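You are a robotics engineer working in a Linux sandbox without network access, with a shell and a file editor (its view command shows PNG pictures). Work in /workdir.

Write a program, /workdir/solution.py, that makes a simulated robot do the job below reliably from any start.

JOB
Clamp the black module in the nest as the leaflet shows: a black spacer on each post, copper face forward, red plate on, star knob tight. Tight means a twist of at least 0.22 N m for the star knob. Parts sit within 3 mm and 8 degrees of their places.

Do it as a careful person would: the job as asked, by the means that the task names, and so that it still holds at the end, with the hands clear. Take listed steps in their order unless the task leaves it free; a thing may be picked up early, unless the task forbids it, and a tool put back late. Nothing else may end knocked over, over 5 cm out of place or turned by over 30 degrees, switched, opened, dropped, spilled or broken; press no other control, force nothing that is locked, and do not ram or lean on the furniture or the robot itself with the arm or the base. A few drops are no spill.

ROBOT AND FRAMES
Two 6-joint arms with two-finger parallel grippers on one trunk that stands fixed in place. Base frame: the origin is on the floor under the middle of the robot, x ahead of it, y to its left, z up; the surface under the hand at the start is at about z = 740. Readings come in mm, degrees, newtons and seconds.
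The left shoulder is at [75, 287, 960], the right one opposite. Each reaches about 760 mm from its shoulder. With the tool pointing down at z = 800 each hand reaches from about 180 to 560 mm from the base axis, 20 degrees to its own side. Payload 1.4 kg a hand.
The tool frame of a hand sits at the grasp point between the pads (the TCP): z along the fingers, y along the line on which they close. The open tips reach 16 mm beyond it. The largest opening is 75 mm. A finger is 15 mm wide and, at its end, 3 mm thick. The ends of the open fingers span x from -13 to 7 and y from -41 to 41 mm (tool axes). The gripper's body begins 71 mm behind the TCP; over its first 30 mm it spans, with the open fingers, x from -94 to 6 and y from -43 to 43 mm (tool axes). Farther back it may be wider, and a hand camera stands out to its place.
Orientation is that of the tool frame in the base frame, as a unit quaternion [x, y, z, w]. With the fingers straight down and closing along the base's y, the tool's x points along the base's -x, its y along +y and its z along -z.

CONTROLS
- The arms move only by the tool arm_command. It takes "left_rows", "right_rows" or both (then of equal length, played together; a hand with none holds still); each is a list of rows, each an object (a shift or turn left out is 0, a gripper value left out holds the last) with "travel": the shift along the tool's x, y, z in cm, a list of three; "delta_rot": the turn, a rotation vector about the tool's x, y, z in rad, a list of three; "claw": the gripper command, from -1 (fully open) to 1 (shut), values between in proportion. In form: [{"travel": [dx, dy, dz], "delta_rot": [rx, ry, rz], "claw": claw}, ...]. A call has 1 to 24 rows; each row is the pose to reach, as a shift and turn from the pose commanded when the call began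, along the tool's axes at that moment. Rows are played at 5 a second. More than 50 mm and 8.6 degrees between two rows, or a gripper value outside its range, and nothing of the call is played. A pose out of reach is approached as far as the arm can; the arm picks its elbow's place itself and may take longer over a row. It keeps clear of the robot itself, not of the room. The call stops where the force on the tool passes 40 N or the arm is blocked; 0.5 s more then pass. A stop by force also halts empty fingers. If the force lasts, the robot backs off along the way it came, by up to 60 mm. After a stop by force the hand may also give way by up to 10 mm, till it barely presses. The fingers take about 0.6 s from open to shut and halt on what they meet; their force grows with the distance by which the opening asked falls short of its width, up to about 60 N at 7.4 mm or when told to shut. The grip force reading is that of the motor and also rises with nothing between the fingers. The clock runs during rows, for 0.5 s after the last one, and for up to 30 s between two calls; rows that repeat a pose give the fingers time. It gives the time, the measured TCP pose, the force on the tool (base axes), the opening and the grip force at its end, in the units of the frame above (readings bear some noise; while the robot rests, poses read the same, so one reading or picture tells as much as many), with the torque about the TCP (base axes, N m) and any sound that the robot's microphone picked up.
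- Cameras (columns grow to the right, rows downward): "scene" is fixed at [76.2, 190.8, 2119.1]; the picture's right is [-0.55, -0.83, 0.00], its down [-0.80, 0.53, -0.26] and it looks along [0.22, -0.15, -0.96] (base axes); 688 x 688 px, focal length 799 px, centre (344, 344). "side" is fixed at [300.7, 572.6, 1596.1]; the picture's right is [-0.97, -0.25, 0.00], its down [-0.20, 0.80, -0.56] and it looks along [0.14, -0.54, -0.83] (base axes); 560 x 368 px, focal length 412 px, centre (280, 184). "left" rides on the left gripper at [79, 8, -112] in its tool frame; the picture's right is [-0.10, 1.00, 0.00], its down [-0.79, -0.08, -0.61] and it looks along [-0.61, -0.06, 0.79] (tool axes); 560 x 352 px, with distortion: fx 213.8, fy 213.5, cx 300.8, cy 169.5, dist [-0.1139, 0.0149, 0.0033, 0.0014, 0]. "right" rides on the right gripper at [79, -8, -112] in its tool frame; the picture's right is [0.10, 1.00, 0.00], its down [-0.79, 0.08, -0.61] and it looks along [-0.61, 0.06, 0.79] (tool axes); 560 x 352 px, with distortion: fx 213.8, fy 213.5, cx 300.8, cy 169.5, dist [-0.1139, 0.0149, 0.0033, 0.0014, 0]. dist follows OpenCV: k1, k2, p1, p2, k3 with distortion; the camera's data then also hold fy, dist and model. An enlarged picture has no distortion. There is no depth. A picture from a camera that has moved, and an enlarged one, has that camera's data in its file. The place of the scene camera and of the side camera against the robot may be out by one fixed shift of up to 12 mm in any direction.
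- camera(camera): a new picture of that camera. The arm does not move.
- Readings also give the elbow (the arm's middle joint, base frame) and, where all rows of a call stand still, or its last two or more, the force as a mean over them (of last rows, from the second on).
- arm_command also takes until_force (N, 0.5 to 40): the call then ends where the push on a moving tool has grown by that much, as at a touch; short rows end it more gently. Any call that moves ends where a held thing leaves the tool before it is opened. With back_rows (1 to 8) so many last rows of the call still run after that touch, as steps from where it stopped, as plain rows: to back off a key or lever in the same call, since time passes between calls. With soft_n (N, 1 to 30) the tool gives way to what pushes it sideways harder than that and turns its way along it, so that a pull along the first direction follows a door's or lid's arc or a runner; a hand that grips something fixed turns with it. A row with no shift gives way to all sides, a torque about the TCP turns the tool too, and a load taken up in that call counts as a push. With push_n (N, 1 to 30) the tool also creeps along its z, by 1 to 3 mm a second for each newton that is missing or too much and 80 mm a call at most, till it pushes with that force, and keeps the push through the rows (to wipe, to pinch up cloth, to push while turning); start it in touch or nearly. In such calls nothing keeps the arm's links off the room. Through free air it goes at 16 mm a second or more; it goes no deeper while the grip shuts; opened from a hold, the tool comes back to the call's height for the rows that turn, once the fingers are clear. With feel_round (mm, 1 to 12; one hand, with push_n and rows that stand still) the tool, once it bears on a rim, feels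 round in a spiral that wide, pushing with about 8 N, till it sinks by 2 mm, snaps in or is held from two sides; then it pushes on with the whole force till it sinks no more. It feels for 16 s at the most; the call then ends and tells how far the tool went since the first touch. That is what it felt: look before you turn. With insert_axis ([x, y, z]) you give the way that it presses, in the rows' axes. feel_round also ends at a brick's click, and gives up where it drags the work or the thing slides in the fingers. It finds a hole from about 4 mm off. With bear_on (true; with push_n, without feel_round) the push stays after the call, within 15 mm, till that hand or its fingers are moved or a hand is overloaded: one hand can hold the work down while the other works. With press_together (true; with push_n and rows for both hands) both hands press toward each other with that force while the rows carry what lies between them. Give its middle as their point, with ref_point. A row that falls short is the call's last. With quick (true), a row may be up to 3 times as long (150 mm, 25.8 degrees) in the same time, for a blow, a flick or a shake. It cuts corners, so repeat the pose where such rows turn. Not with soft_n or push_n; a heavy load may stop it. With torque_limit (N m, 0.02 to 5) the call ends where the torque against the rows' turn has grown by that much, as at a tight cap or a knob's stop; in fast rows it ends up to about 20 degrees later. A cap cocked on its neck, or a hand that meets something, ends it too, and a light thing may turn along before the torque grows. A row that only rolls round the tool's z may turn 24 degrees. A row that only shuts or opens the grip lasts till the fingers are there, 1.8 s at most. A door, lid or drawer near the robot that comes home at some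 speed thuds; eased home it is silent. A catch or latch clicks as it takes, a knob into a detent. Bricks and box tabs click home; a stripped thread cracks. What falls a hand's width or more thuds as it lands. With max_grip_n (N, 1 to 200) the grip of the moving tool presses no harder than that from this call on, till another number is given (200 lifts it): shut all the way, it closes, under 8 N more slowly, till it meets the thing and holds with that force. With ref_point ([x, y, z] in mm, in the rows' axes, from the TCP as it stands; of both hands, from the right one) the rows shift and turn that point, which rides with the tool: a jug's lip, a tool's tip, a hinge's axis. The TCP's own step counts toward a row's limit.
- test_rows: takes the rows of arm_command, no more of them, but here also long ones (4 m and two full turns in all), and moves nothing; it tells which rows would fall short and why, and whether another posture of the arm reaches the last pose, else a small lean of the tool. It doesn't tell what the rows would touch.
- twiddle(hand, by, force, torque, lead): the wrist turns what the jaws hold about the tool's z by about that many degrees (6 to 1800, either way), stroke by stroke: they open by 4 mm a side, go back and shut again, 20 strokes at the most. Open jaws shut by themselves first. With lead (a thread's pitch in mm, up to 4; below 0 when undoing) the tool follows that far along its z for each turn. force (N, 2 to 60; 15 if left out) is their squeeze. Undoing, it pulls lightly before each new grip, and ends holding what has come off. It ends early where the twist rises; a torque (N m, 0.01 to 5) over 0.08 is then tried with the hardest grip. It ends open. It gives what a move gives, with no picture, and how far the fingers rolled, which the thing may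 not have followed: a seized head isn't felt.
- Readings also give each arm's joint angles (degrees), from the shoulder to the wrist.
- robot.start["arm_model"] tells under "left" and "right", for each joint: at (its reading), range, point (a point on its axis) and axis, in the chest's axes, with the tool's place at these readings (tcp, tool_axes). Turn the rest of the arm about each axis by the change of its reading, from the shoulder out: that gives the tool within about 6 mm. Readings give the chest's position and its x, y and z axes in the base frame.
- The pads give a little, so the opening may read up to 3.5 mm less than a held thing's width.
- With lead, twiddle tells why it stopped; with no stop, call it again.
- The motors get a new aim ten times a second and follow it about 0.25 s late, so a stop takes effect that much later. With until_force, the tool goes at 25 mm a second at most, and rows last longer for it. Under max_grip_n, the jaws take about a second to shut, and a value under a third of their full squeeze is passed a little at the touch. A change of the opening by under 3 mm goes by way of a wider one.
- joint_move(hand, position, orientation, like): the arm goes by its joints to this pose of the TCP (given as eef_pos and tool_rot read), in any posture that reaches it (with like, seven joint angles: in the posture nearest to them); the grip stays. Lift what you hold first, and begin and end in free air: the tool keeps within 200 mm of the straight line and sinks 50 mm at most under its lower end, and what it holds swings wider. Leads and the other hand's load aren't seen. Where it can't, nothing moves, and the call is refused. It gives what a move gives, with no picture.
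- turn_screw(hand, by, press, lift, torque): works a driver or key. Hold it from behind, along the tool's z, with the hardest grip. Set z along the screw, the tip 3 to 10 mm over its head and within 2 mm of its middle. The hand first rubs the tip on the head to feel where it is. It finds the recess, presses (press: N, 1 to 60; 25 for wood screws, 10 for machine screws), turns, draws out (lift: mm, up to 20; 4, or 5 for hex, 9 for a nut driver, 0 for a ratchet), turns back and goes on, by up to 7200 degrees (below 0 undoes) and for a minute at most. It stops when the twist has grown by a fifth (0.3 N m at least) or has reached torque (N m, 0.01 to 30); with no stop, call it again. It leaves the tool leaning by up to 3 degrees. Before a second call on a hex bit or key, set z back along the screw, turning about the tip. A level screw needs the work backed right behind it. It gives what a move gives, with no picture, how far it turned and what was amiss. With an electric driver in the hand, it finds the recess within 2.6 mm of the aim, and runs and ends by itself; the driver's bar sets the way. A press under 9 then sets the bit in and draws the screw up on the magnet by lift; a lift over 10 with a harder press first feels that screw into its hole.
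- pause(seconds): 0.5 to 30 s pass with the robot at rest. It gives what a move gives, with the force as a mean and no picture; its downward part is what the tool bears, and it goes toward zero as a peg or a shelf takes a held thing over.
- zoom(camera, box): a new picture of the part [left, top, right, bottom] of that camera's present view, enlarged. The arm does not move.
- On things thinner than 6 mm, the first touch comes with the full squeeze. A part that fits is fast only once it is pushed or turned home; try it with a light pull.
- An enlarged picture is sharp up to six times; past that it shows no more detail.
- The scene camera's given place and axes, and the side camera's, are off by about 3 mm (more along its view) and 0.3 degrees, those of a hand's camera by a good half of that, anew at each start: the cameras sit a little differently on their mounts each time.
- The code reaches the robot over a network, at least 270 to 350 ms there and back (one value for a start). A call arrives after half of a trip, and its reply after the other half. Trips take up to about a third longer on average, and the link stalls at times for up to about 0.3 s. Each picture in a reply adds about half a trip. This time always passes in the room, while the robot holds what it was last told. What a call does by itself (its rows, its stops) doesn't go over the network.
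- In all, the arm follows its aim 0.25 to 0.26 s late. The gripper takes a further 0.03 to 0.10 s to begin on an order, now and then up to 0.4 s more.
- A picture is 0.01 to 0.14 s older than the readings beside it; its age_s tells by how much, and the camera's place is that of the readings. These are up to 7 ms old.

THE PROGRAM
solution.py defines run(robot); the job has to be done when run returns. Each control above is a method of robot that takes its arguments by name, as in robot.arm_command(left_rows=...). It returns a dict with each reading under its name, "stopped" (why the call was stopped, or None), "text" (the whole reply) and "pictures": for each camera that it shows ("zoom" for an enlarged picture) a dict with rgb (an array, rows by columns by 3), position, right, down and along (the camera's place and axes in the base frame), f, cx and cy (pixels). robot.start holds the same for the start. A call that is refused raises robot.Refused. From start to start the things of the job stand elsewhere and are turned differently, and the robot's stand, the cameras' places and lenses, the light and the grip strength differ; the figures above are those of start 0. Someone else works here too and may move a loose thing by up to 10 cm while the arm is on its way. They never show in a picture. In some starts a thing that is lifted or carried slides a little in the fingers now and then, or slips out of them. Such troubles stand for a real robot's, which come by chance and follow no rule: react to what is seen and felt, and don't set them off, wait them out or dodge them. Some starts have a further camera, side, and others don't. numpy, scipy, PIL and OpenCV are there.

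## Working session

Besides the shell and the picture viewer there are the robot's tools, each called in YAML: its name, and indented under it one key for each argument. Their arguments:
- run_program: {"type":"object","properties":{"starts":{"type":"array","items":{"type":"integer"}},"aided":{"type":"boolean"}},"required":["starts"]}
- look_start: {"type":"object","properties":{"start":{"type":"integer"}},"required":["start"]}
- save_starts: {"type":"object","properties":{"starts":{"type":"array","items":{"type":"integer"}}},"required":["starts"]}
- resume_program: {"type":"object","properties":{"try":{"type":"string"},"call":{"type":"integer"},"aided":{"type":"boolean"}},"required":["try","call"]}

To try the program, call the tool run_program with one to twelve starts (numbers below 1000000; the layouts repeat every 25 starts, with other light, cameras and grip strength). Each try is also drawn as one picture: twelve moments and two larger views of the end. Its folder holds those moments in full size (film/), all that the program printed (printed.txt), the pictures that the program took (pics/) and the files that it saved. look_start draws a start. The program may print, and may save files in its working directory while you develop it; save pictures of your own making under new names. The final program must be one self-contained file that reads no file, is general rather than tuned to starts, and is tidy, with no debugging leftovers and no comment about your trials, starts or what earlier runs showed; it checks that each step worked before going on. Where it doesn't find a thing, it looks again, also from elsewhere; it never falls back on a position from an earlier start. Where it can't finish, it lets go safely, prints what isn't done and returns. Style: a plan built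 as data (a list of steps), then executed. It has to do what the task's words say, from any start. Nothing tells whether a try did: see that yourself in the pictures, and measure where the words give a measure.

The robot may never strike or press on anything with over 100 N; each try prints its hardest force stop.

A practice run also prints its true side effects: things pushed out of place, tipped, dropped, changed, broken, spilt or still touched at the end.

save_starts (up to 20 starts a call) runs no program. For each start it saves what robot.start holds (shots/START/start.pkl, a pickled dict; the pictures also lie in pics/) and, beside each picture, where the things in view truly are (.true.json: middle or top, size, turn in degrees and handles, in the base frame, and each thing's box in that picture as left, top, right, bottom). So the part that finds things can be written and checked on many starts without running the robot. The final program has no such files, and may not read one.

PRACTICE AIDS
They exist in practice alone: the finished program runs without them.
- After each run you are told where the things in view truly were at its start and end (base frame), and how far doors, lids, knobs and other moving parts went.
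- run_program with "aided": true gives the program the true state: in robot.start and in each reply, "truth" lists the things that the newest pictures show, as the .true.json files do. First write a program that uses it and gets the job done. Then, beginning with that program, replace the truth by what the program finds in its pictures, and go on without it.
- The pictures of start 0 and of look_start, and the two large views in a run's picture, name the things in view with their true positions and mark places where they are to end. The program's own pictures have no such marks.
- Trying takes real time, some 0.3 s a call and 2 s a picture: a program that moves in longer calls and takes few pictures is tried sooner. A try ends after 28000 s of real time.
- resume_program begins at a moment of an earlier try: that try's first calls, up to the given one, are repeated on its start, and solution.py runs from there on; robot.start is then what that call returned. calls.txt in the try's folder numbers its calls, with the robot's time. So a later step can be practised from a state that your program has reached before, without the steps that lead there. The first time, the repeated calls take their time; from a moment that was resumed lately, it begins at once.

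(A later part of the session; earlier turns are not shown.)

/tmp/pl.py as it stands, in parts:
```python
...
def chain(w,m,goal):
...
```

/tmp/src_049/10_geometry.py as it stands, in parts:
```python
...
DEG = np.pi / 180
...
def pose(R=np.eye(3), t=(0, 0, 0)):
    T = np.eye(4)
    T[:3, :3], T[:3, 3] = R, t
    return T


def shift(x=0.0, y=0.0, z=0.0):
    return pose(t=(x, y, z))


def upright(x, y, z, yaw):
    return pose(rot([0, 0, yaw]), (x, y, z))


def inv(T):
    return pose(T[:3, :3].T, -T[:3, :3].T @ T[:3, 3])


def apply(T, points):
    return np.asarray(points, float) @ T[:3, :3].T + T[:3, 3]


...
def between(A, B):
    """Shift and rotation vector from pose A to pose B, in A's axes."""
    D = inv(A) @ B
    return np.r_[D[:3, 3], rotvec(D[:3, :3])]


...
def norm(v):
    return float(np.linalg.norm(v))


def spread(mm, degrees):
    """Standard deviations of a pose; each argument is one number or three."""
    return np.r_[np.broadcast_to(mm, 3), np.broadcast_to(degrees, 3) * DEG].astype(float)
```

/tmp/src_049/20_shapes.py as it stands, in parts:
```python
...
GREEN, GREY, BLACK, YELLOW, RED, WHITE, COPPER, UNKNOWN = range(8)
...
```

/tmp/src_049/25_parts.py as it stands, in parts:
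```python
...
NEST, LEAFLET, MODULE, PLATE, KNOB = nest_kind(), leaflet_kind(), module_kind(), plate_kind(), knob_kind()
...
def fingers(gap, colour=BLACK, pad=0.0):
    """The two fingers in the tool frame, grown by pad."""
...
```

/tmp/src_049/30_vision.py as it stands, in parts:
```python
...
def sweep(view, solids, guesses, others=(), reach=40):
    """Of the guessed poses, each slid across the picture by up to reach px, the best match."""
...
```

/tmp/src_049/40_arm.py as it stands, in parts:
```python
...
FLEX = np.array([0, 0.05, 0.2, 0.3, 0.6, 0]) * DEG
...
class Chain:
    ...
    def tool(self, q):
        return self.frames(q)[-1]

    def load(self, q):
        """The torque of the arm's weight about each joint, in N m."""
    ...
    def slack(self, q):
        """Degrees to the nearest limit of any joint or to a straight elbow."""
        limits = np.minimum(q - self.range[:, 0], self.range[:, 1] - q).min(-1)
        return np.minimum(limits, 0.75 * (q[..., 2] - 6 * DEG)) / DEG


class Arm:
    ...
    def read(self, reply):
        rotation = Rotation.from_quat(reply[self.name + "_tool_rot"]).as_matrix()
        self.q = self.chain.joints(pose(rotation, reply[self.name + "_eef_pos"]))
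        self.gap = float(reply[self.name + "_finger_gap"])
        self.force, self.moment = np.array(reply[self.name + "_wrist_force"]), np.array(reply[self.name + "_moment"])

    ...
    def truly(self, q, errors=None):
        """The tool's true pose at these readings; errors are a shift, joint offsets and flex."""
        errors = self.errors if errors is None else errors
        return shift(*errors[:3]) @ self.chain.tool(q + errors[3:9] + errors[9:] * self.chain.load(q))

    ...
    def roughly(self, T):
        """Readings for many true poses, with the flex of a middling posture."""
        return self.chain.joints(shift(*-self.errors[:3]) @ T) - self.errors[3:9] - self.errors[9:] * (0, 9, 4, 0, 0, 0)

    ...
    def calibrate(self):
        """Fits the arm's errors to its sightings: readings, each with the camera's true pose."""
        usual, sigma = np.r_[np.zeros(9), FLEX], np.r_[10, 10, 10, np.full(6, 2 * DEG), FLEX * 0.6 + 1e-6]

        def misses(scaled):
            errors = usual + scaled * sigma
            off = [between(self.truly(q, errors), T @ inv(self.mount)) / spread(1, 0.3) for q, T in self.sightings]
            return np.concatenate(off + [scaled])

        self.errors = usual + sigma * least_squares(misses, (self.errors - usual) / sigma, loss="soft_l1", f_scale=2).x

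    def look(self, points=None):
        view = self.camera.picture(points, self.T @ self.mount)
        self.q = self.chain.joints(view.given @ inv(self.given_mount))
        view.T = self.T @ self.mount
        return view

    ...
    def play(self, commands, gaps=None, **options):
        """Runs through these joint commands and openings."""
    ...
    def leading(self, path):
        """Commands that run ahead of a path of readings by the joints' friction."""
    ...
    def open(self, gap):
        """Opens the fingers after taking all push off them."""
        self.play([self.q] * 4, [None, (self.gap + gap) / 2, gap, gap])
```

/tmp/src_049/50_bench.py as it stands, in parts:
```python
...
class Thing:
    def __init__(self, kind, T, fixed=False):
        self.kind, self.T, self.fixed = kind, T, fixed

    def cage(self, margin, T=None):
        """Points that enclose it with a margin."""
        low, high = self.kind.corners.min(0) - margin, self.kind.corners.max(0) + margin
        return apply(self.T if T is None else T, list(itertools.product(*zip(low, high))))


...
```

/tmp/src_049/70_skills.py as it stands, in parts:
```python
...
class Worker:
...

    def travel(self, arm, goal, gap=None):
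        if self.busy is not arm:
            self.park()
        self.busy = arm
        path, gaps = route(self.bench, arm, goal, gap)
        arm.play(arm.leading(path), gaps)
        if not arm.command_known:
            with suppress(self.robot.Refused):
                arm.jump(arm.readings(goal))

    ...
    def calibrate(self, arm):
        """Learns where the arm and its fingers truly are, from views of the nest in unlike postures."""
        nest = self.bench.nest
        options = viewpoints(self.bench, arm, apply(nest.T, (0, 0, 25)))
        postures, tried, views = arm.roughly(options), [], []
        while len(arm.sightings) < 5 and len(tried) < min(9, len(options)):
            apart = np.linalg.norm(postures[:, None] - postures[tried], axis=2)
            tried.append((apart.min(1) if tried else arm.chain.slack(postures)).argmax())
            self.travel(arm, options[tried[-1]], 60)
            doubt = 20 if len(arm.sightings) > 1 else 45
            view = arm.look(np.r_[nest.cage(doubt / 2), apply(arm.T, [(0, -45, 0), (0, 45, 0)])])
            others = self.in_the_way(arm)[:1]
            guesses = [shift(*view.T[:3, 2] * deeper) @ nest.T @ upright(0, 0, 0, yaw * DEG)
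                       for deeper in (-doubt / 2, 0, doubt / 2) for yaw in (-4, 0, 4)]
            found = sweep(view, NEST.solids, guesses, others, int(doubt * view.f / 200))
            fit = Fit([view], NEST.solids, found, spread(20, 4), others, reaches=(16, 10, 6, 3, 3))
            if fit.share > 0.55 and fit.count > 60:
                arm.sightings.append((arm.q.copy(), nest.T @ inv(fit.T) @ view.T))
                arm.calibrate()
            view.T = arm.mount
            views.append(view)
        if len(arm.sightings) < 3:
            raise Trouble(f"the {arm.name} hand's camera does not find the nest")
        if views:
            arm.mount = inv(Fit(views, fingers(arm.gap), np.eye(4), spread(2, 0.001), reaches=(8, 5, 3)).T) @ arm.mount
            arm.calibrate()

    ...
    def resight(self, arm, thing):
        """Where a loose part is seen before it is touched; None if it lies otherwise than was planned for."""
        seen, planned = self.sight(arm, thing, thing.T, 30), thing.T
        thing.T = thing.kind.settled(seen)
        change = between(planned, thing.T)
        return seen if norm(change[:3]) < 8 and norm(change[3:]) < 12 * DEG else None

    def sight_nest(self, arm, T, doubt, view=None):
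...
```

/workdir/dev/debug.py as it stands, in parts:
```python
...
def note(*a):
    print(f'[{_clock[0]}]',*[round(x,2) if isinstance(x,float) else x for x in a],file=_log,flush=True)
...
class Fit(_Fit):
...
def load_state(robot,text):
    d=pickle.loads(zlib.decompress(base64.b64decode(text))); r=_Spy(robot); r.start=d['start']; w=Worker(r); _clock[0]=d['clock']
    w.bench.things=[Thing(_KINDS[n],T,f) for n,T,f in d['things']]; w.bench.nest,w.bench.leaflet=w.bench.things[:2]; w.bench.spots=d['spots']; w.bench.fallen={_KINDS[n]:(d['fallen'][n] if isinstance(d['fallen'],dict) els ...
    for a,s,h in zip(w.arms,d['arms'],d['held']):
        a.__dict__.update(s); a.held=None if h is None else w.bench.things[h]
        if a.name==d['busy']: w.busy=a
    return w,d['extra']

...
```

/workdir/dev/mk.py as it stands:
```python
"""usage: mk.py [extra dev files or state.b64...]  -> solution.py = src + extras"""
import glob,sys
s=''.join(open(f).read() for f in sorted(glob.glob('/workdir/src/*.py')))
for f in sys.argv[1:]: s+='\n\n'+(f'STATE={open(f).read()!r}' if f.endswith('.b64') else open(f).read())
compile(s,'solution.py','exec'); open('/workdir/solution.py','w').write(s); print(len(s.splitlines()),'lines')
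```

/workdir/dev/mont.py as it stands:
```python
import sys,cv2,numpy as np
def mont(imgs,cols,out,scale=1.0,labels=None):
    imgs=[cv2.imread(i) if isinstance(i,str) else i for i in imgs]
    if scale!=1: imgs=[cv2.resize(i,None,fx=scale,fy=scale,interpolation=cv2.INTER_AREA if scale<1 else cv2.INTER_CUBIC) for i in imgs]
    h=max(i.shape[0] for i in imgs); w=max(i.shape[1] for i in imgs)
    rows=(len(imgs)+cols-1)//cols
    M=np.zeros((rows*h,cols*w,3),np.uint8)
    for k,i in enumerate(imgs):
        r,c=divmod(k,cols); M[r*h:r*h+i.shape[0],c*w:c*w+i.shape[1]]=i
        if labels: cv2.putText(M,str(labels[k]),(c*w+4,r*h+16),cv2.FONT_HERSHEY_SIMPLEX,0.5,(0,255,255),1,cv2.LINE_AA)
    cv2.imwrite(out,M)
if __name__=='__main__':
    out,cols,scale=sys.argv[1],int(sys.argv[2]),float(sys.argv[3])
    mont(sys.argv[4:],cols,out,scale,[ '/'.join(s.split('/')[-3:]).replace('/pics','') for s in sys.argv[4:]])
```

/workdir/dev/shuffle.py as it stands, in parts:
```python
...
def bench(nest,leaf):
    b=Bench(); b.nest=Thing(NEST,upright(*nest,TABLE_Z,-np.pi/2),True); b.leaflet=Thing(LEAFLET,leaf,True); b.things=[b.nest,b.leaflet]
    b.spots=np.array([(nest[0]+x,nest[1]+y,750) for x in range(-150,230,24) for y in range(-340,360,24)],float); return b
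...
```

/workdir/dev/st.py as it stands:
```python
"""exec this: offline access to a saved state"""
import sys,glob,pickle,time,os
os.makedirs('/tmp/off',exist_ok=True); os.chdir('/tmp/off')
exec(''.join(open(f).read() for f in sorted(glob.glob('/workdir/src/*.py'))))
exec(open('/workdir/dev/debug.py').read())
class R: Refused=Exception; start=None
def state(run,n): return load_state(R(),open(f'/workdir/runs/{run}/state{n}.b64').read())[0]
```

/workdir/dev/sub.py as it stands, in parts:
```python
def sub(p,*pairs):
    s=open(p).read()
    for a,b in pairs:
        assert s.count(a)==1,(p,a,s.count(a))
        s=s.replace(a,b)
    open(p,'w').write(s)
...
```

```bash
cd /workdir; export OMP_NUM_THREADS=1; cat > /tmp/t8.py <<'E'
exec(open('/workdir/dev/st.py').read())
w=state('050_start222',39); a=w.arms[0]; S=list(a.sightings)
for q,T in S: print('q',q/DEG,'slack',a.chain.slack(q).round(),'load',a.chain.load(q),'raw',between(a.chain.tool(q),T@inv(a.mount))/[1,1,1,DEG,DEG,DEG])
for k in range(5):
    a.sightings=S[:k]+S[k+1:]; a.errors=np.r_[np.zeros(9),FLEX]; a.calibrate()
    r=np.array([between(a.truly(q),T@inv(a.mount)) for q,T in S]); print(k,np.linalg.norm(r[:,:3],axis=1),np.linalg.norm(r[:,3:],axis=1)/DEG,'off',a.errors[3:9]/DEG,r[k]/[1,1,1,DEG,DEG,DEG])
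E
python3 /tmp/t8.py; sed -n 1,28p runs/050_start222/calls.txt | tr '\n' ';' | cut -c1-900; ls runs/050_start222/pics | head -20 | tr '\n' ' '; for n in 016 018 021 023 025; do python3 -c "
import json,glob
for f in glob.glob('runs/050_start222/pics/${n}_*.json'):
    d=json.load(open(f)); print(f[-14:],{k:v for k,v in d.items() if k in('age_s','position')})"; done
```

```text
q [-15.3  15.7  96.9  40.1  23.8  38.8] slack 62.0 load [ 0.   7.9  5.5  0.6 -0.2  0. ] raw [ -5.3   7.6 -11.1  -2.5  -4.2   3.9]
q [-53.   40.1  61.4  71.6 -34.1 -70.8] slack 30.0 load [ 0.  11.   5.3  0.2  0.3  0. ] raw [ 1.8 -3.2 -4.9  4.  -0.9 -0.8]
q [-22.7  67.4  10.9 103.6  18.7  74.5] slack -2.0 load [ 0.  13.2  5.1 -0.1 -0.1  0. ] raw [-11.9  18.2 -26.2  -9.3  -3.    5.4]
q [-39.4  13.2 103.9  36.5 -11.5 -18.4] slack 57.0 load [0.  7.3 5.3 0.6 0.1 0. ] raw [ 5.3  2.4 -4.9  1.4 -3.3  1.4]
q [-34.5  41.2  61.6  63.9  -6.  -16.1] slack 38.0 load [ 0.  11.2  5.5  0.3  0.   0. ] raw [-4.4 -1.6 -5.   1.8 -4.7  1.5]
0 [16.9  5.5 11.9  2.2  2.4] [0.9 0.4 3.5 1.1 0.6] off [ 1.3 -3.4  6.2 -9.   1.   3.6] [-5.8 14.9 -5.5  0.5 -0.3 -0.7]
1 [ 9.7 12.5  3.2  5.3 10.3] [0.5 0.7 3.6 0.8 0.7] off [ 1.2 -2.5  4.6 -7.   1.3  3.4] [11.4 -0.2  4.9 -0.2 -0.7 -0.1]
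2 [ 3.1  1.5 27.5 10.3  2.5] [0.6 0.2 5.4 1.2 0.2] off [-0.  -1.1 -0.  -4.8  0.5  2. ] [-12.   13.  -21.   -5.   -1.3   1.8]
3 [ 6.   5.5 17.   8.8  3.7] [0.7 0.8 4.3 1.8 0.7] off [ 0.1 -2.5  3.6 -8.6  1.   2.5] [ 8.3  1.1  2.6 -1.   1.5  0.1]
4 [ 6.8 13.   2.8  6.6 11.5] [0.7 0.7 3.  0.9 1. ] off [ 1.2 -1.   4.  -7.2  1.3  3.6] [ 7.2 -3.8  8.2 -0.6  0.8 -0.3]
1 3.9 s arm_command;2 5.0 s joint_move;3 8.7 s arm_command;4 9.7 s joint_move;5 10.0 s zoom;6 10.6 s zoom;7 11.5 s zoom;8 12.1 s zoom;9 12.9 s zoom;10 13.5 s zoom;11 14.1 s zoom;12 14.8 s zoom;13 15.5 s zoom;14 21.5 s arm_command;15 23.1 s arm_command;16 23.4 s zoom;17 28.8 s arm_command;18 29.1 s zoom;19 35.1 s arm_command;20 38.6 s arm_command;21 39.0 s zoom;22 43.8 s arm_command;23 44.2 s zoom;24 47.0 s arm_command;25 47.4 s zoom;26 53.5 s arm_command;27 55.7 s arm_command;28 61.5 s arm_command;
000_left.json 000_left.png 000_right.json 000_right.png 000_scene.json 000_scene.png 000_side.json 000_side.png 006_zoom.json 006_zoom.png 007_zoom.json 007_zoom.png 008_zoom.json 008_zoom.png 009_zoom.json 009_zoom.png 010_zoom.json 010_zoom.png 011_zoom.json 011_zoom.png 
```

```bash
cd /workdir; export OMP_NUM_THREADS=1; cat > dev/p16.py <<'E'
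def run(robot):
    first=robot.start; print(first['text'][:1500])
    w,_=load_state(robot,STATE); a=w.arms[0]; nest=w.bench.nest; S=a.sightings
    a.sightings=S[:2]+S[3:]; a.errors=np.r_[np.zeros(9),FLEX]; a.calibrate(); print('range',a.chain.range.T/DEG)
    for i in range(3):
        r=robot.pause(seconds=1.0); a.read(r); print(r['left_joint angles'],r['left_wrist_force'],r['left_moment'],a.q/DEG)
        view=a.look(np.r_[nest.cage(20), apply(a.T, [(0, -45, 0), (0, 45, 0)])]); others=[(fingers(a.gap, UNKNOWN, 1.0), a.T)]
        guesses = [shift(*view.T[:3, 2] * deeper) @ nest.T @ upright(0, 0, 0, yaw * DEG) for deeper in (-20, 0, 20) for yaw in (-4, 0, 4)]
        fit = Fit([view], NEST.solids, sweep(view, NEST.solids, guesses, others, int(45 * view.f / 200)), spread(20, 4), others, reaches=(16, 10, 6, 3, 3))
        print(fit.share,'raw',between(a.chain.tool(a.q),nest.T@inv(fit.T)@view.T@inv(a.mount))/[1,1,1,DEG,DEG,DEG])
E
python3 dev/mk.py dev/debug.py runs/050_start222/state39.b64 dev/p16.py
```

```text
1864 lines
```

resume_program:
  try: "050_start222"
  call: 20

```text
start 222: the program ran to its end; ended at 46 s after 6 calls; force stops 0; side effects: none; picture: runs/051_start222/film.png
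truly, at the start (base frame, mm): sample module middle [338.0, -135.0, 761.0], turned -92.0 degrees; clamp plate middle [444.0, -206.0, 750.0], turned -78.0 degrees; nest spacer middle [546.0, 244.0, 748.0], turned 112.0 degrees; nest spacer middle [378.0, 153.0, 748.0], turned 129.0 degrees; nest spacer middle [528.0, 189.0, 748.0], turned 117.0 degrees; nest spacer middle [466.0, 262.0, 748.0], turned 105.0 degrees; star knob middle [377.0, 58.0, 757.0], turned 84.0 degrees; long sleeve middle [448.0, -675.0, 773.0], turned -90.0 degrees; long sleeve middle [513.0, -675.0, 773.0], turned -90.0 degrees
truly, at the end (base frame, mm): sample module middle [338.0, -135.0, 761.0], turned -92.0 degrees; clamp plate middle [444.0, -206.0, 750.0], turned -78.0 degrees; nest spacer middle [546.0, 244.0, 748.0], turned 112.0 degrees; nest spacer middle [378.0, 153.0, 748.0], turned 129.0 degrees; nest spacer middle [528.0, 189.0, 748.0], turned 117.0 degrees; nest spacer middle [466.0, 262.0, 748.0], turned 105.0 degrees; star knob middle [377.0, 58.0, 757.0], turned 84.0 degrees; nest leaflet middle [696.0, -85.0, 873.0], turned -92.0 degrees; long sleeve middle [448.0, -675.0, 773.0], turned -90.0 degrees; long sleeve middle [513.0, -675.0, 773.0], turned -90.0 degrees
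time_s: 38.6
left_eef_pos: [504.1, 99.7, 866.1]
left_tool_rot: [0.737, 0.656, -0.157, 0.047]
left_wrist_force: [5.9, -2.5, 1.2]
left_moment: [0.08, 0.06, 0.08]
left_finger_gap: 60.0
left_gripper_force: 0.1
left_joint angles: [22.7, 67.5, 0.0, 25.0, 90.5, 71.3, -74.5]
left_elbow: [302.0, 200.0, 1061.2]
right_eef_pos: [152.7, -498.5, 965.4]
right_tool_rot: [0.537, 0.844, -0.006, 0.008]
right_wrist_force: [-0.5, -0.2, 0.2]
right_moment: [0.04, 0.04, 0.03]
right_finger_gap: 75.0
right_gripper_force: 0.0
right_joint angles: [-64.9, -3.0, 0.0, 110.6, 71.2, 90.1, -0.1]
right_elbow: [63.5, -305.0, 1223.5]
left joints allow a turn about the tool's z of: [40.0, 0.0]
chest position: [0.1, 0.1, 960.1]
chest axes: [[1.0, 0.0, 0.0], [0.0, 1.0, 0.0], [0.0, 0.0, 1.0]]
range [[-173.   -88.   -11.8  -74.2  -88.  -118. ]
 [ 148.   118.   161.2  101.8   88.   118. ]]
[22.7, 66.3, 0.0, 26.5, 88.6, 71.3, -74.4] [5.0, -3.1, 0.8] [0.03, 0.03, 0.03] [-22.7  66.1  13.2 102.1  18.7  74.4]
0.9518072289156626 raw [ 3.2 -2.4 -1.6 -4.6 -1.7  3.6]
[22.7, 66.3, 0.0, 26.6, 88.6, 71.3, -74.4] [5.3, -1.9, -0.3] [0.06, 0.03, 0.06] [-22.7  66.1  13.3 102.   18.7  74.4]
0.952 raw [ 3.2 -2.7 -1.5 -4.7 -1.7  3.6]
[22.7, 66.3, 0.0, 26.6, 88.6, 71.3, -74.5] [4.9, -2.3, 0.1] [0.05, 0.02, 0.06] [-22.7  66.6  12.3 102.7  18.7  74.5]
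0.952 raw [ 3.3 -2.9 -1.5 -4.8 -1.7  3.6]
```

```bash
cd /workdir; export OMP_NUM_THREADS=1; ls runs/051_start222/pics | tr '\n' ' '; ls runs/050_start222/pics | grep "^0[12]" | grep json | tr '\n' ' '; cat dev/pic.py; python3 - <<'E'
import json,glob,pickle,numpy as np
np.set_printoptions(suppress=True,precision=3,linewidth=170)
for f in sorted(glob.glob('runs/050_start222/pics/0[12]*_zoom.json'))[4:9]+sorted(glob.glob('runs/051_start222/pics/*zoom.json'))[-3:]:
    d=json.load(open(f)); print(f[5:8],f[-13:],{k:d[k] for k in d if k in('age_s','position','along','looks_along','f')} or list(d))
for p in ('050_start222/f003','051_start222/f001'):
    V,f,c,g,T,clock=pickle.load(open(f'runs/{p}.pkl','rb')); M=np.linalg.inv(T)@V; print(p,clock,'camera in nest frame',M[:3,3],M[:3,2])
E
python3 dev/mont.py /tmp/m.png 2 1 runs/050_start222/f003.jpg runs/051_start222/f001.jpg
```

```text
029_zoom.json 029_zoom.png 031_zoom.json 031_zoom.png 033_zoom.json 033_zoom.png 010_zoom.json 011_zoom.json 012_zoom.json 014_zoom.json 015_zoom.json 019_zoom.json 022_zoom.json 026_zoom.json 029_zoom.json import sys; sys.path.insert(0,'/workdir/dev')
import glob
from mont import mont
def pic(run,clock):
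    L=[l.split() for l in open(f'/workdir/runs/{run}/calls.txt') if l[0].isdigit()]
    after=sum(1 for l in L if l[3]=='zoom' and int(l[0])>clock)
    return sorted(glob.glob(f'/workdir/runs/{run}/pics/*_zoom.png'))[-1-after]
if __name__=='__main__':
    items=[a.split(':') for a in sys.argv[3:]]
    mont([pic(r,int(c)) for r,cs in items for c in cs.split(',')],int(sys.argv[1]),'/tmp/m.png',float(sys.argv[2]),[r[-2:]+' '+c for r,cs in items for c in cs.split(',')])
050 015_zoom.json {'position': [179.0, -93.7, 1780.3], 'along': [0.1838, 0.0102, -0.9829], 'f': 3909.1, 'age_s': 0.03}
050 019_zoom.json {'position': [379.0, 268.9, 936.1], 'along': [0.4323, -0.8542, -0.2889], 'f': 330.0, 'age_s': 0.048}
050 022_zoom.json {'position': [257.2, -66.9, 925.1], 'along': [0.8997, 0.3077, -0.3095], 'f': 464.4, 'age_s': 0.046}
050 026_zoom.json {'position': [540.2, 204.0, 950.0], 'along': [-0.2366, -0.7942, -0.5597], 'f': 283.3, 'age_s': 0.048}
050 029_zoom.json {'position': [246.7, 121.3, 929.8], 'along': [0.8551, -0.3243, -0.4045], 'f': 514.8, 'age_s': 0.024}
051 029_zoom.json {'position': [540.6, 203.6, 950.5], 'along': [-0.2336, -0.7955, -0.559], 'f': 245.2, 'age_s': 0.04}
051 031_zoom.json {'position': [540.6, 203.7, 950.4], 'along': [-0.2337, -0.7955, -0.559], 'f': 245.2, 'age_s': 0.037}
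051 033_zoom.json {'position': [540.6, 203.8, 950.4], 'along': [-0.2338, -0.7955, -0.559], 'f': 245.5, 'age_s': 0.02}
050_start222/f003 21 camera in nest frame [-173.321   39.316  231.53 ] [ 0.831 -0.17  -0.529]
051_start222/f001 40 camera in nest frame [-180.34    23.452  208.375] [ 0.814 -0.21  -0.541]
```

View /tmp/m.png

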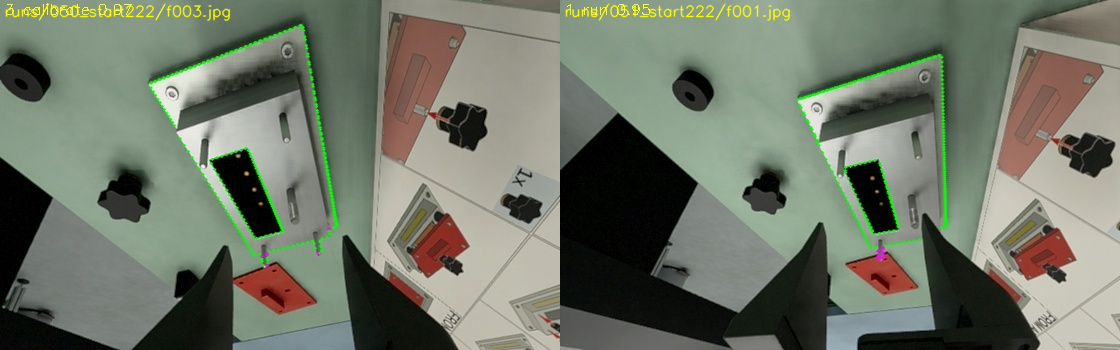

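```bash
cd /workdir; export OMP_NUM_THREADS=1; cat > dev/p16.py <<'E'
def run(robot):
    first=robot.start; print(first['left_joint angles'])
    w,_=load_state(robot,STATE); a=w.arms[0]; nest=w.bench.nest; S=a.sightings
    a.sightings=S[:2]+S[4:]; a.errors=np.r_[np.zeros(9),FLEX]; a.calibrate(); a.read(first); views=[]
    for i in range(5):
        view=a.look(np.r_[nest.cage(20), apply(a.T, [(0, -45, 0), (0, 45, 0)])]); views.append((view,a.q.copy(),a.T))
    for view,q,T in views:
        others=[(fingers(a.gap, UNKNOWN, 1.0), T)]
        guesses = [shift(*view.T[:3, 2] * deeper) @ nest.T @ upright(0, 0, 0, yaw * DEG) for deeper in (-20, 0, 20) for yaw in (-4, 0, 4)]
        fit = Fit([view], NEST.solids, sweep(view, NEST.solids, guesses, others, int(45 * view.f / 200)), spread(20, 4), others, reaches=(16, 10, 6, 3, 3))
        print(round(fit.share,2),q/DEG,'raw',between(a.chain.tool(q),nest.T@inv(fit.T)@view.T@inv(a.mount))/[1,1,1,DEG,DEG,DEG])
E
python3 dev/mk.py dev/debug.py runs/050_start222/state39.b64 dev/p16.py
```

```text
1865 lines
```

resume_program:
  try: "050_start222"
  call: 22

```text
start 222: the program ran to its end; ended at 47 s after 5 calls; force stops 0; side effects: none; picture: runs/052_start222/film.png
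truly, at the start (base frame, mm): sample module middle [338.0, -135.0, 761.0], turned -92.0 degrees; clamp plate middle [444.0, -206.0, 750.0], turned -78.0 degrees; nest spacer middle [546.0, 244.0, 748.0], turned 112.0 degrees; nest spacer middle [378.0, 153.0, 748.0], turned 129.0 degrees; nest spacer middle [528.0, 189.0, 748.0], turned 117.0 degrees; nest spacer middle [466.0, 262.0, 748.0], turned 105.0 degrees; star knob middle [377.0, 58.0, 757.0], turned 84.0 degrees; long sleeve middle [448.0, -675.0, 773.0], turned -90.0 degrees; long sleeve middle [513.0, -675.0, 773.0], turned -90.0 degrees
truly, at the end (base frame, mm): sample module middle [338.0, -135.0, 761.0], turned -92.0 degrees; clamp plate middle [444.0, -206.0, 750.0], turned -78.0 degrees; nest spacer middle [546.0, 244.0, 748.0], turned 112.0 degrees; nest spacer middle [378.0, 153.0, 748.0], turned 129.0 degrees; nest spacer middle [528.0, 189.0, 748.0], turned 117.0 degrees; nest spacer middle [466.0, 262.0, 748.0], turned 105.0 degrees; star knob middle [377.0, 58.0, 757.0], turned 84.0 degrees; nest leaflet middle [696.0, -85.0, 873.0], turned -92.0 degrees
[39.3, 13.0, 0.0, 117.7, 22.8, 101.6, 18.4]
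0.78 [-39.4  13.1 104.   36.5 -11.5 -18.4] raw [-1.6  0.1 -6.6  1.7 -4.3  1.3]
0.78 [-39.4  13.1 103.6  36.5 -11.5 -18.4] raw [-5.2 -0.8 -7.9  1.8 -4.7  1.2]
0.79 [-39.4  13.1 103.6  36.5 -11.5 -18.4] raw [-6.  -0.6 -8.1  2.  -4.4  1.1]
0.78 [-39.4  13.1 103.5  36.5 -11.6 -18.4] raw [-5.4 -0.7 -7.8  1.9 -4.7  1.2]
0.78 [-39.4  13.1 103.5  36.5 -11.5 -18.4] raw [-5.9 -0.6 -8.1  2.  -4.4  1.1]
```

resume_program:
  try: "050_start222"
  call: 20

```text
start 222: the program ran to its end; ended at 41 s after 5 calls; force stops 0; side effects: none; picture: runs/053_start222/film.png
truly, at the start (base frame, mm): sample module middle [338.0, -135.0, 761.0], turned -92.0 degrees; clamp plate middle [444.0, -206.0, 750.0], turned -78.0 degrees; nest spacer middle [546.0, 244.0, 748.0], turned 112.0 degrees; nest spacer middle [378.0, 153.0, 748.0], turned 129.0 degrees; nest spacer middle [528.0, 189.0, 748.0], turned 117.0 degrees; nest spacer middle [466.0, 262.0, 748.0], turned 105.0 degrees; star knob middle [377.0, 58.0, 757.0], turned 84.0 degrees; long sleeve middle [448.0, -675.0, 773.0], turned -90.0 degrees; long sleeve middle [513.0, -675.0, 773.0], turned -90.0 degrees
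truly, at the end (base frame, mm): sample module middle [338.0, -135.0, 761.0], turned -92.0 degrees; clamp plate middle [444.0, -206.0, 750.0], turned -78.0 degrees; nest spacer middle [546.0, 244.0, 748.0], turned 112.0 degrees; nest spacer middle [378.0, 153.0, 748.0], turned 129.0 degrees; nest spacer middle [528.0, 189.0, 748.0], turned 117.0 degrees; nest spacer middle [466.0, 262.0, 748.0], turned 105.0 degrees; star knob middle [377.0, 58.0, 757.0], turned 84.0 degrees; nest leaflet middle [696.0, -85.0, 873.0], turned -92.0 degrees
[22.7, 67.5, 0.0, 25.0, 90.5, 71.3, -74.5]
0.95 [-22.7  67.   11.2 103.1  18.7  74.5] raw [ -9.2  14.5 -22.8  -8.6  -2.8   5.1]
0.95 [-22.7  66.8  11.4 102.9  18.7  74.5] raw [ -2.1   5.  -10.5  -6.4  -2.2   4.2]
0.96 [-22.7  66.8  11.8 102.9  18.7  74.5] raw [ 3.  -2.3 -1.7 -4.6 -1.7  3.6]
0.96 [-22.7  66.7  12.  102.8  18.7  74.5] raw [ 3.1 -2.3 -1.5 -4.7 -1.8  3.6]
0.95 [-22.7  66.8  11.9 102.8  18.7  74.5] raw [ 3.  -2.4 -1.5 -4.7 -1.7  3.6]
```

```bash
cd /workdir; export OMP_NUM_THREADS=1; cat > /tmp/t9.py <<'E'
exec(open('/workdir/dev/st.py').read())
import re
W=[]
for p in sorted(glob.glob('/workdir/runs/0[3-5]*')):
    run=os.path.basename(p); ns=sorted(int(re.findall(r'state(\d+)',p)[0]) for p in glob.glob(f'{p}/state*.b64'))
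    if len(ns)<2 or ns[0]: continue
    w=state(run,ns[1])
    for a in w.arms:
        a.mount=a.given_mount; a.calibrate()
        W.append(max(norm(between(a.truly(q),T@inv(a.mount))[:3]) for q,T in a.sightings))
print(len(W),np.median(W),np.sort(W)[-12:])
E
python3 /tmp/t9.py; cat > /tmp/e6.py <<'E'
exec(open('/workdir/dev/sub.py').read())
A='/workdir/src/40_arm.py'; S='/workdir/src/70_skills.py'; B='/workdir/src/50_bench.py'
sub(A,
('''        """Fits the arm's errors to its sightings: readings, each with the camera's true pose."""
''','''        """Fits the arm's errors to its sightings (readings, each with the camera's true pose) and drops a stray one."""
'''),
("""loss="soft_l1", f_scale=2).x
""","""loss="soft_l1", f_scale=2).x
        misfits = [norm(between(self.truly(q), T @ inv(self.mount))[:3]) for q, T in self.sightings]
        note("misfits", np.array(misfits))
        if len(misfits) > 4 and max(misfits) > 5:
            del self.sightings[np.argmax(misfits)]
            self.calibrate()
"""))
sub(B,("""        self.kind, self.T, self.fixed = kind, T, fixed
""","""        self.kind, self.T, self.fixed = kind, T, fixed
        self.surprises = 0
"""))
sub(S,
("""    def travel(self, arm, goal, gap=None):
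""","""    def travel(self, arm, goal, gap=None):
        \"\"\"Moves an arm by a free way, and lets it come to rest the longer the farther it went.\"\"\"
"""),
("""        arm.play(arm.leading(path), gaps)
""","""        resting = len(path) // 4
        arm.play(arm.leading(path + path[-1:] * resting), gaps + gaps[-1:] * resting)
"""),
("""            tried.append((apart.min(1) if tried else arm.chain.slack(postures)).argmax())
""","""            slack = arm.chain.slack(arm.roughly(options))
            tried.append((apart.min(1) * (slack > 7) if tried else slack).argmax())
"""),
("""        \"\"\"Where a loose part is seen before it is touched; None if it lies otherwise than was planned for.\"\"\"
""","""        \"\"\"Where a loose part is seen before it is touched; None if it lies otherwise than was planned for.

        Views from unlike postures differ a little, so the leeway grows with each surprise in a row.
        \"\"\"
"""),
("""        return seen if norm(change[:3]) < 8 and norm(change[3:]) < 12 * DEG else None
""","""        expected = norm(change[:3]) < 8 + 5 * thing.surprises and norm(change[3:]) < 12 * DEG
        thing.surprises = 0 if expected else thing.surprises + 1
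        return seen if expected else None
"""))
E
python3 /tmp/e6.py; cp -r src /tmp/src_054; python3 dev/mk.py dev/debug.py; awk 'length>120 && !/note/' src/*.py
```

```text
1864 lines
Traceback (most recent call last):
  File "/tmp/t9.py", line 7, in <module>
    w=state(run,ns[1])
  File "<string>", line 7, in state
  File "<string>", line 48, in load_state
ValueError: not enough values to unpack (expected 2, got 0)
```

```bash
cd /workdir; export OMP_NUM_THREADS=1; sed -e "s|^exec(open('/workdir/dev/st.py').read())|exec(open('/workdir/dev/st.py').read().replace('/workdir/src','/tmp/src_049'))|" -e 's/^    w=state(run,ns\[1\])/    try: w=state(run,ns[1])\n    except Exception: continue/' -e 's/    for a in w.arms:/    for a in [a for a in w.arms if a.sightings]:/' /tmp/t9.py > /tmp/t9b.py; python3 /tmp/t9b.py
```

```text
126 2.3645320007652106 [ 3.8  3.8  3.9  4.   4.   4.1  4.4  4.5  4.7  4.7  4.8 14.3]
```

run_program:
  starts: [222,225,226,227,228,229]

```text
start 222: the program ran to its end; ended at 790 s after 353 calls; force stops 0; side effects: none; picture: runs/054_start222/film.png
truly, at the start (base frame, mm): sample module middle [338.0, -135.0, 761.0], turned -92.0 degrees; clamp plate middle [444.0, -206.0, 750.0], turned -78.0 degrees; nest spacer middle [546.0, 244.0, 748.0], turned 112.0 degrees; nest spacer middle [378.0, 153.0, 748.0], turned 129.0 degrees; nest spacer middle [528.0, 189.0, 748.0], turned 117.0 degrees; nest spacer middle [466.0, 262.0, 748.0], turned 105.0 degrees; star knob middle [377.0, 58.0, 757.0], turned 84.0 degrees; long sleeve middle [448.0, -675.0, 773.0], turned -90.0 degrees; long sleeve middle [513.0, -675.0, 773.0], turned -90.0 degrees
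truly, at the end (base frame, mm): sample module middle [485.0, 28.0, 771.0], turned -90.0 degrees; clamp plate middle [503.0, 27.0, 802.0], turned -90.0 degrees; nest spacer middle [474.0, -38.0, 784.0], turned 68.0 degrees; nest spacer middle [532.0, -38.0, 784.0], turned 103.0 degrees; nest spacer middle [474.0, 92.0, 784.0], turned 105.0 degrees; nest spacer middle [532.0, 92.0, 784.0], turned 78.0 degrees; star knob middle [521.0, 27.0, 815.0], turned 22.0 degrees; long sleeve middle [448.0, -675.0, 773.0], turned -90.0 degrees; electronic load middle [433.0, 770.0, 799.0], turned -90.0 degrees; long sleeve middle [513.0, -675.0, 773.0], turned -90.0 degrees
The module is clamped and the knob is tight.

start 225: the program ran to its end; ended at 788 s after 333 calls; force stops 0; side effects: none; picture: runs/054_start225/film.png
truly, at the start (base frame, mm): sample module middle [440.0, -179.0, 761.0], turned -173.0 degrees; clamp plate middle [491.0, -267.0, 750.0], turned 170.0 degrees; nest spacer middle [478.0, 379.0, 748.0], turned 25.0 degrees; nest spacer middle [421.0, 319.0, 748.0], turned 32.0 degrees; nest spacer middle [454.0, 30.0, 748.0], turned 23.0 degrees; nest spacer middle [446.0, 175.0, 748.0], turned -136.0 degrees; star knob middle [445.0, -105.0, 757.0], turned -23.0 degrees
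truly, at the end (base frame, mm): sample module middle [535.0, 28.0, 771.0], turned -90.0 degrees; clamp plate middle [554.0, 27.0, 802.0], turned -90.0 degrees; nest spacer middle [524.0, 92.0, 784.0], turned -12.0 degrees; nest spacer middle [524.0, -38.0, 784.0], turned -12.0 degrees; nest spacer middle [582.0, 92.0, 784.0], turned 44.0 degrees; nest spacer middle [582.0, -38.0, 784.0], turned -156.0 degrees; star knob middle [571.0, 27.0, 815.0], turned -127.0 degrees; long sleeve middle [498.0, -675.0, 773.0], turned -90.0 degrees; electronic load middle [483.0, 770.0, 799.0], turned -90.0 degrees
The module is clamped and the knob is tight.

start 226: the program ran to its end; ended at 843 s after 359 calls; force stops 0; side effects: none; picture: runs/054_start226/film.png
truly, at the start (base frame, mm): sample module middle [322.0, 36.0, 761.0], turned 67.0 degrees; clamp plate middle [422.0, -221.0, 750.0], turned -124.0 degrees; nest spacer middle [359.0, 176.0, 748.0], turned 74.0 degrees; nest spacer middle [476.0, 199.0, 748.0], turned -172.0 degrees; nest spacer middle [382.0, 21.0, 748.0], turned 86.0 degrees; nest spacer middle [318.0, 170.0, 748.0], turned 6.0 degrees; star knob middle [292.0, -120.0, 757.0], turned -14.0 degrees; nest leaflet middle [632.0, 71.0, 873.0], turned -86.0 degrees
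truly, at the end (base frame, mm): sample module middle [435.0, 28.0, 771.0], turned -90.0 degrees; clamp plate middle [453.0, 26.0, 802.0], turned -90.0 degrees; nest spacer middle [482.0, 92.0, 784.0], turned 60.0 degrees; nest spacer middle [424.0, 92.0, 784.0], turned 150.0 degrees; nest spacer middle [424.0, -38.0, 784.0], turned 39.0 degrees; nest spacer middle [482.0, -38.0, 784.0], turned -20.0 degrees; star knob middle [471.0, 27.0, 815.0], turned -20.0 degrees; long sleeve middle [398.0, -675.0, 773.0], turned -90.0 degrees; electronic load middle [383.0, 770.0, 799.0], turned -90.0 degrees; long sleeve middle [463.0, -675.0, 773.0], turned -90.0 degrees
Trouble (put a spacer on post 3): the spacer is not where it was seen
The module is clamped and the knob is tight.

start 227: the program ran to its end; ended at 727 s after 328 calls; force stops 0; side effects: none; picture: runs/054_start227/film.png
truly, at the start (base frame, mm): sample module middle [345.0, 41.0, 761.0], turned -64.0 degrees; clamp plate middle [390.0, -362.0, 750.0], turned 172.0 degrees; nest spacer middle [539.0, 304.0, 748.0], turned 141.0 degrees; nest spacer middle [413.0, 312.0, 748.0], turned 64.0 degrees; nest spacer middle [577.0, 197.0, 748.0], turned -168.0 degrees; nest spacer middle [350.0, 137.0, 748.0], turned 156.0 degrees; star knob middle [328.0, -213.0, 757.0], turned 170.0 degrees; nest leaflet middle [643.0, -71.0, 873.0], turned -87.0 degrees
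truly, at the end (base frame, mm): sample module middle [436.0, -73.0, 771.0], turned -90.0 degrees; clamp plate middle [453.0, -73.0, 802.0], turned -90.0 degrees; nest spacer middle [424.0, -7.0, 784.0], turned 105.0 degrees; nest spacer middle [482.0, -138.0, 784.0], turned 15.0 degrees; nest spacer middle [424.0, -138.0, 784.0], turned 146.0 degrees; nest spacer middle [482.0, -8.0, 784.0], turned 151.0 degrees; star knob middle [471.0, -73.0, 815.0], turned 113.0 degrees; electronic load middle [383.0, 670.0, 799.0], turned -90.0 degrees; long sleeve middle [398.0, -775.0, 773.0], turned -90.0 degrees
Trouble (put a spacer on post 2): the spacer is not where it was seen
The module is clamped and the knob is tight.

start 228: the program ran to its end; ended at 772 s after 351 calls; force stops 0; side effects: none; picture: runs/054_start228/film.png
truly, at the start (base frame, mm): sample module middle [339.0, -299.0, 761.0], turned -109.0 degrees; clamp plate middle [485.0, -368.0, 750.0], turned 69.0 degrees; nest spacer middle [317.0, -129.0, 748.0], turned -82.0 degrees; nest spacer middle [417.0, 126.0, 748.0], turned 121.0 degrees; nest spacer middle [489.0, 247.0, 748.0], turned 35.0 degrees; nest spacer middle [338.0, 124.0, 748.0], turned 149.0 degrees; star knob middle [343.0, -210.0, 757.0], turned -21.0 degrees; nest leaflet middle [636.0, -32.0, 873.0], turned -90.0 degrees
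truly, at the end (base frame, mm): sample module middle [435.0, -72.0, 771.0], turned -90.0 degrees; clamp plate middle [452.0, -73.0, 802.0], turned -90.0 degrees; nest spacer middle [482.0, -138.0, 784.0], turned -95.0 degrees; nest spacer middle [424.0, -8.0, 784.0], turned 109.0 degrees; nest spacer middle [424.0, -138.0, 784.0], turned -9.0 degrees; nest spacer middle [482.0, -8.0, 784.0], turned 127.0 degrees; star knob middle [471.0, -73.0, 815.0], turned -94.0 degrees; electronic load middle [383.0, 670.0, 799.0], turned -90.0 degrees; long sleeve middle [398.0, -775.0, 773.0], turned -90.0 degrees
Trouble (put a spacer on post 3): the spacer is not where it was seen
The module is clamped and the knob is tight.

start 229: the program ran to its end; ended at 754 s after 336 calls; force stops 0; side effects: none; picture: runs/054_start229/film.png
truly, at the start (base frame, mm): sample module middle [367.0, -59.0, 761.0], turned -29.0 degrees; clamp plate middle [418.0, -438.0, 750.0], turned 146.0 degrees; nest spacer middle [469.0, 32.0, 748.0], turned 170.0 degrees; nest spacer middle [337.0, 156.0, 748.0], turned -6.0 degrees; nest spacer middle [447.0, -297.0, 748.0], turned 179.0 degrees; nest spacer middle [512.0, 22.0, 748.0], turned 76.0 degrees; star knob middle [361.0, -228.0, 757.0], turned -92.0 degrees; electronic load middle [433.0, 620.0, 799.0], turned -90.0 degrees
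truly, at the end (base frame, mm): sample module middle [485.0, -123.0, 771.0], turned -90.0 degrees; clamp plate middle [502.0, -123.0, 802.0], turned -90.0 degrees; nest spacer middle [474.0, -58.0, 784.0], turned -174.0 degrees; nest spacer middle [532.0, -188.0, 784.0], turned -40.0 degrees; nest spacer middle [532.0, -58.0, 784.0], turned -146.0 degrees; nest spacer middle [474.0, -188.0, 784.0], turned 52.0 degrees; star knob middle [521.0, -123.0, 815.0], turned 173.0 degrees; electronic load middle [433.0, 620.0, 799.0], turned -90.0 degrees
Trouble (put the red plate on): the right arm stopped in row 6 (right hand): the held thing left the tool; the commanded pose is now the measured one
The module is clamped and the knob is tight.
```

```bash
cd /workdir; for r in runs/054*; do echo -n "${r: -3} "; awk '/misfits/{l=$0} /fit .* calibrate/{n++} /STEP 1/{exit} /misfits/{a[++k]=$0} END{for(i=1;i<=k;i++) if(i==6||i==k) {sub(/.*misfits/,"",a[i]); printf "%s ",a[i]}; print n" fits"}' $r/log.txt; done; python3 - <<'E'
import glob,re
num=lambda s:[float(x) for x in re.findall(r'-?\d+\.?\d*',s)]
for f in sorted(glob.glob('/workdir/runs/0[45][04579]_*/log.txt')):
    L=open(f).read().split('\n'); last=None
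    for i,l in enumerate(L):
        if '] transfer' in l or '] hook' in l: last=l
        if 'TROUBLE' in l and 'not where it was seen' in l and 'start222' not in f:
            n=int(l[1:l.index(']')]); st=[x for x in L[i:] if 'transfer' in x or 'hook' in x][:1]
            s=[x for x in L[:i] if '] sight' in x][-1]
            print(f.split('/')[3],last[last.rindex('[',0,last.rindex('[')):][:16] if 'transfer' in last else last[-24:],s.split('sight')[1],'-> next',st and st[0].split('] ',1)[1][9:62])
E
```

```text
222  [1.2 2.1 1.3 2.1 0.5]  [1.6 4.4 3.7 2.4 0.3] 12 fits
225  [0.  1.5 2.3 0.5 0.7]  [1.1 1.6 1.5 0.8 1.1] 12 fits
226  [1.2 2.4 1.  0.9 0.6]  [1.9 1.5 2.4 0.8 1. ] 12 fits
227  [1.8 1.6 2.5 2.  1.1]  [1.1 2.  2.4 1.5 0.6] 12 fits
228  [1.2 1.5 2.1 1.2 0.9]  [1.2 2.4 1.6 1.5 0.9] 12 fits
229  [1.1 0.9 1.  0.6 0.2]  [1.9 1.5 2.6 2.6 1.3] 14 fits
044_start15 [ 507.  -255.5    [(0.07, 11, 0.48)] -> next plate right False 0 31.49 [ 533.7 -162.8  740. ] [ 0.
045_start121 [372.   8. 740.]  [(0.39, 16, 0.54)] -> next []
045_start46 [516. -40. 740.]  [(0.01, 1, 0.06)] -> next spacer right True 20 21.99 [463.7 -35.6 740. ] [ 0.  
045_start96 [480.9 355.5 740  [(0.0, 0, 0.0)] -> next spacer left True 27 20.01 [468.6 257.  740. ] [ 0.  0
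047_start203 [344.9 119.7 740  [(0.0, 0, 0.0)] -> next spacer right True 10 15.88 [323.2  33.5 740. ] [ 0.  
047_start40 [666.5 306.  740  [(0.0, 0, 0.0)] -> next []
049_start207 [295.5 125.1 740  [(0.0, 0, 0.0)] -> next spacer right True 20 17.37 [346.9  17.6 740. ] [ 0.  
049_start211 [377.9  80.  740  [(0.0, 0, 0.0)] -> next spacer left True 20 17.4 [339.6  35.8 740. ] [ 0.  0.
049_start216 [298.7  34.  740  [(0.0, 0, 0.0)] -> next spacer right True 10 15.87 [355.4  35.  740. ] [ 0.  
050_start220 [583.3 173.9 740  [(0.0, 0, 0.0)] -> next spacer left False 27 36.35 [600.9  78.9 740. ] [ 0.  
050_start221 [483.9 363.3 740  [(0.03, 3, 0.22)] -> next spacer left True 38 24.83 [549.1 348.2 740. ] [ 0.  0
050_start223 [465.5 231.9 740  [(0.0, 0, 0.0)] -> next spacer left True 33 21.04 [534.3 294.6 740. ] [ 0.  0
054_start226 [472.3 200.6 740  [(0.0, 0, 0.01)] -> next spacer left True 0 15.6 [443.1 271.9 740. ] [ 0.  0. 
054_start227 [416.3 318.6 740  [(0.0, 0, 0.0)] -> next spacer left True 33 21.99 [456.6 278.2 740. ] [ 0.  0
054_start228 [501.  241.6 740  [(0.5, 58, 1.0)] -> next spacer left True 10 15.89 [427.9 119.5 740. ] [ 0.  0
```

```bash
cd /workdir; grep -B9 -A8 TROUBLE runs/054_start228/log.txt | cut -c1-110; awk '/STEP 1/{exit} /fit/' runs/054_start229/log.txt | cut -c1-100; n=$(grep -B3 TROUBLE runs/054_start228/log.txt | awk '/ fit /{print $3}' | head -1); python3 dev/mont.py /tmp/m.png 3 0.8 runs/054_start228/f0$((n-2)).jpg runs/054_start228/f0$((n-1)).jpg runs/054_start228/f0$n.jpg
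```

```text
[92] STATE 3
[92] transfer spacer left True 10 15.88 [501.  241.6 740. ] [ 0.  0. 10.]
[97]  fit 34 sight 1.0 36 [-0.8  0.1 -1.3 -0.   0.   0. ]
[97] sight [(1.0, 36, 0.98)]
[99]  fit 35 sight 0.81 73 [-0.5  1.7 -1.  -0.1  0.   0. ]
[99] sight [(0.81, 73, 1.0)]
[103]  fit 36 sight 0.5 58 [-0.5  0.3  1.  -0.1  0.1 -0. ]
[103]  fit 37 sight 0.49 55 [ 0.8 -0.6  1.  -0.1  0.1 -0. ]
[103] sight [(0.5, 58, 1.0)]
[103] TROUBLE put a spacer on post 3 the spacer is not where it was seen
[105] STEP 3 put a spacer on post 3
[105] STATE 3
[109] transfer spacer left True 10 15.89 [427.9 119.5 740. ] [ 0.  0. 10.]
[112]  fit 38 sight 0.97 37 [-0.3  0.4 -0.8 -0.   0.   0. ]
[112] sight [(0.97, 37, 0.98)]
[114]  fit 39 sight 0.91 70 [ 0.4  1.4  0.  -0.1  0.1  0. ]
[114] sight [(0.91, 70, 1.0)]
[117]  fit 40 sight 0.65 59 [-0.1  0.7  0.2 -0.1  0.1 -0. ]
[16]  fit 1 calibrate 0.77 275 [ 1.9  5.6 -8.4 -3.7  5.2 -0.4]
[16] misfits [0.1]
[18]  fit 2 calibrate 0.8 388 [-0.3  0.3  1.9  0.4 -0.3 -0.3]
[18] misfits [0.9 0.9]
[20]  fit 3 calibrate 0.96 302 [-0.6 -1.4  3.1 -0.   0.1  0.3]
[20] misfits [0.9 1.8 2.8]
[22]  fit 4 calibrate 0.98 353 [-1.4 -1.2  1.8 -0.2  0.2  0.1]
[22] misfits [1.9 2.4 2.  2. ]
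[24]  fit 5 calibrate 0.79 390 [-0.   0.  -0.   0.1 -0.2 -0.1]
[24] misfits [1.7 2.1 2.3 2.2 0.9]
[24]  fit 6 calibrate 0.97 460 [ 2.7 -1.2 -2.9  0.  -0.  -0. ]
[24] misfits [1.1 0.9 1.  0.6 0.2]
[29]  fit 7 calibrate 0.86 267 [ 3.5 -3.6  8.5  1.7  0.8  2.2]
[29] misfits [0.1]
[32]  fit 8 calibrate 1.0 257 [ 2.8 -0.9  3.2  0.   0.1 -0.3]
[32] misfits [3.  2.9]
[34]  fit 9 calibrate 0.79 480 [ 0.3 -2.1  0.9 -0.5  0.2 -0.1]
[34] misfits [3.6 2.4 0.9]
[37]  fit 10 calibrate 1.0 304 [ 0.6 -1.5 -7.5 -1.   0.5 -0.3]
[37] misfits [2.9 3.9 2.3 6.6]
[40]  fit 11 calibrate 0.97 426 [ 0.5 -1.2  1.4 -0.3  0.3 -0.1]
[40] misfits [2.1 5.3 3.5 5.3 1.8]
[40] misfits [1.4 3.8 4.1 0.4]
[42]  fit 12 calibrate 0.78 348 [ 1.8  3.1 -2.3 -0.1  0.8  0.4]
[42] misfits [2.2 2.  6.  1.9 3.8]
[42] misfits [2.2 1.3 2.8 3.2]
[44]  fit 13 calibrate 0.9 405 [-0.8 -1.1  1.9 -0.4 -0.  -0.1]
[44] misfits [1.9 1.4 2.3 3.9 1.6]
[44]  fit 14 calibrate 0.84 667 [ 4.9  0.3 -1.7 -0.  -0.   0. ]
[44] misfits [1.9 1.5 2.6 2.6 1.3]
```

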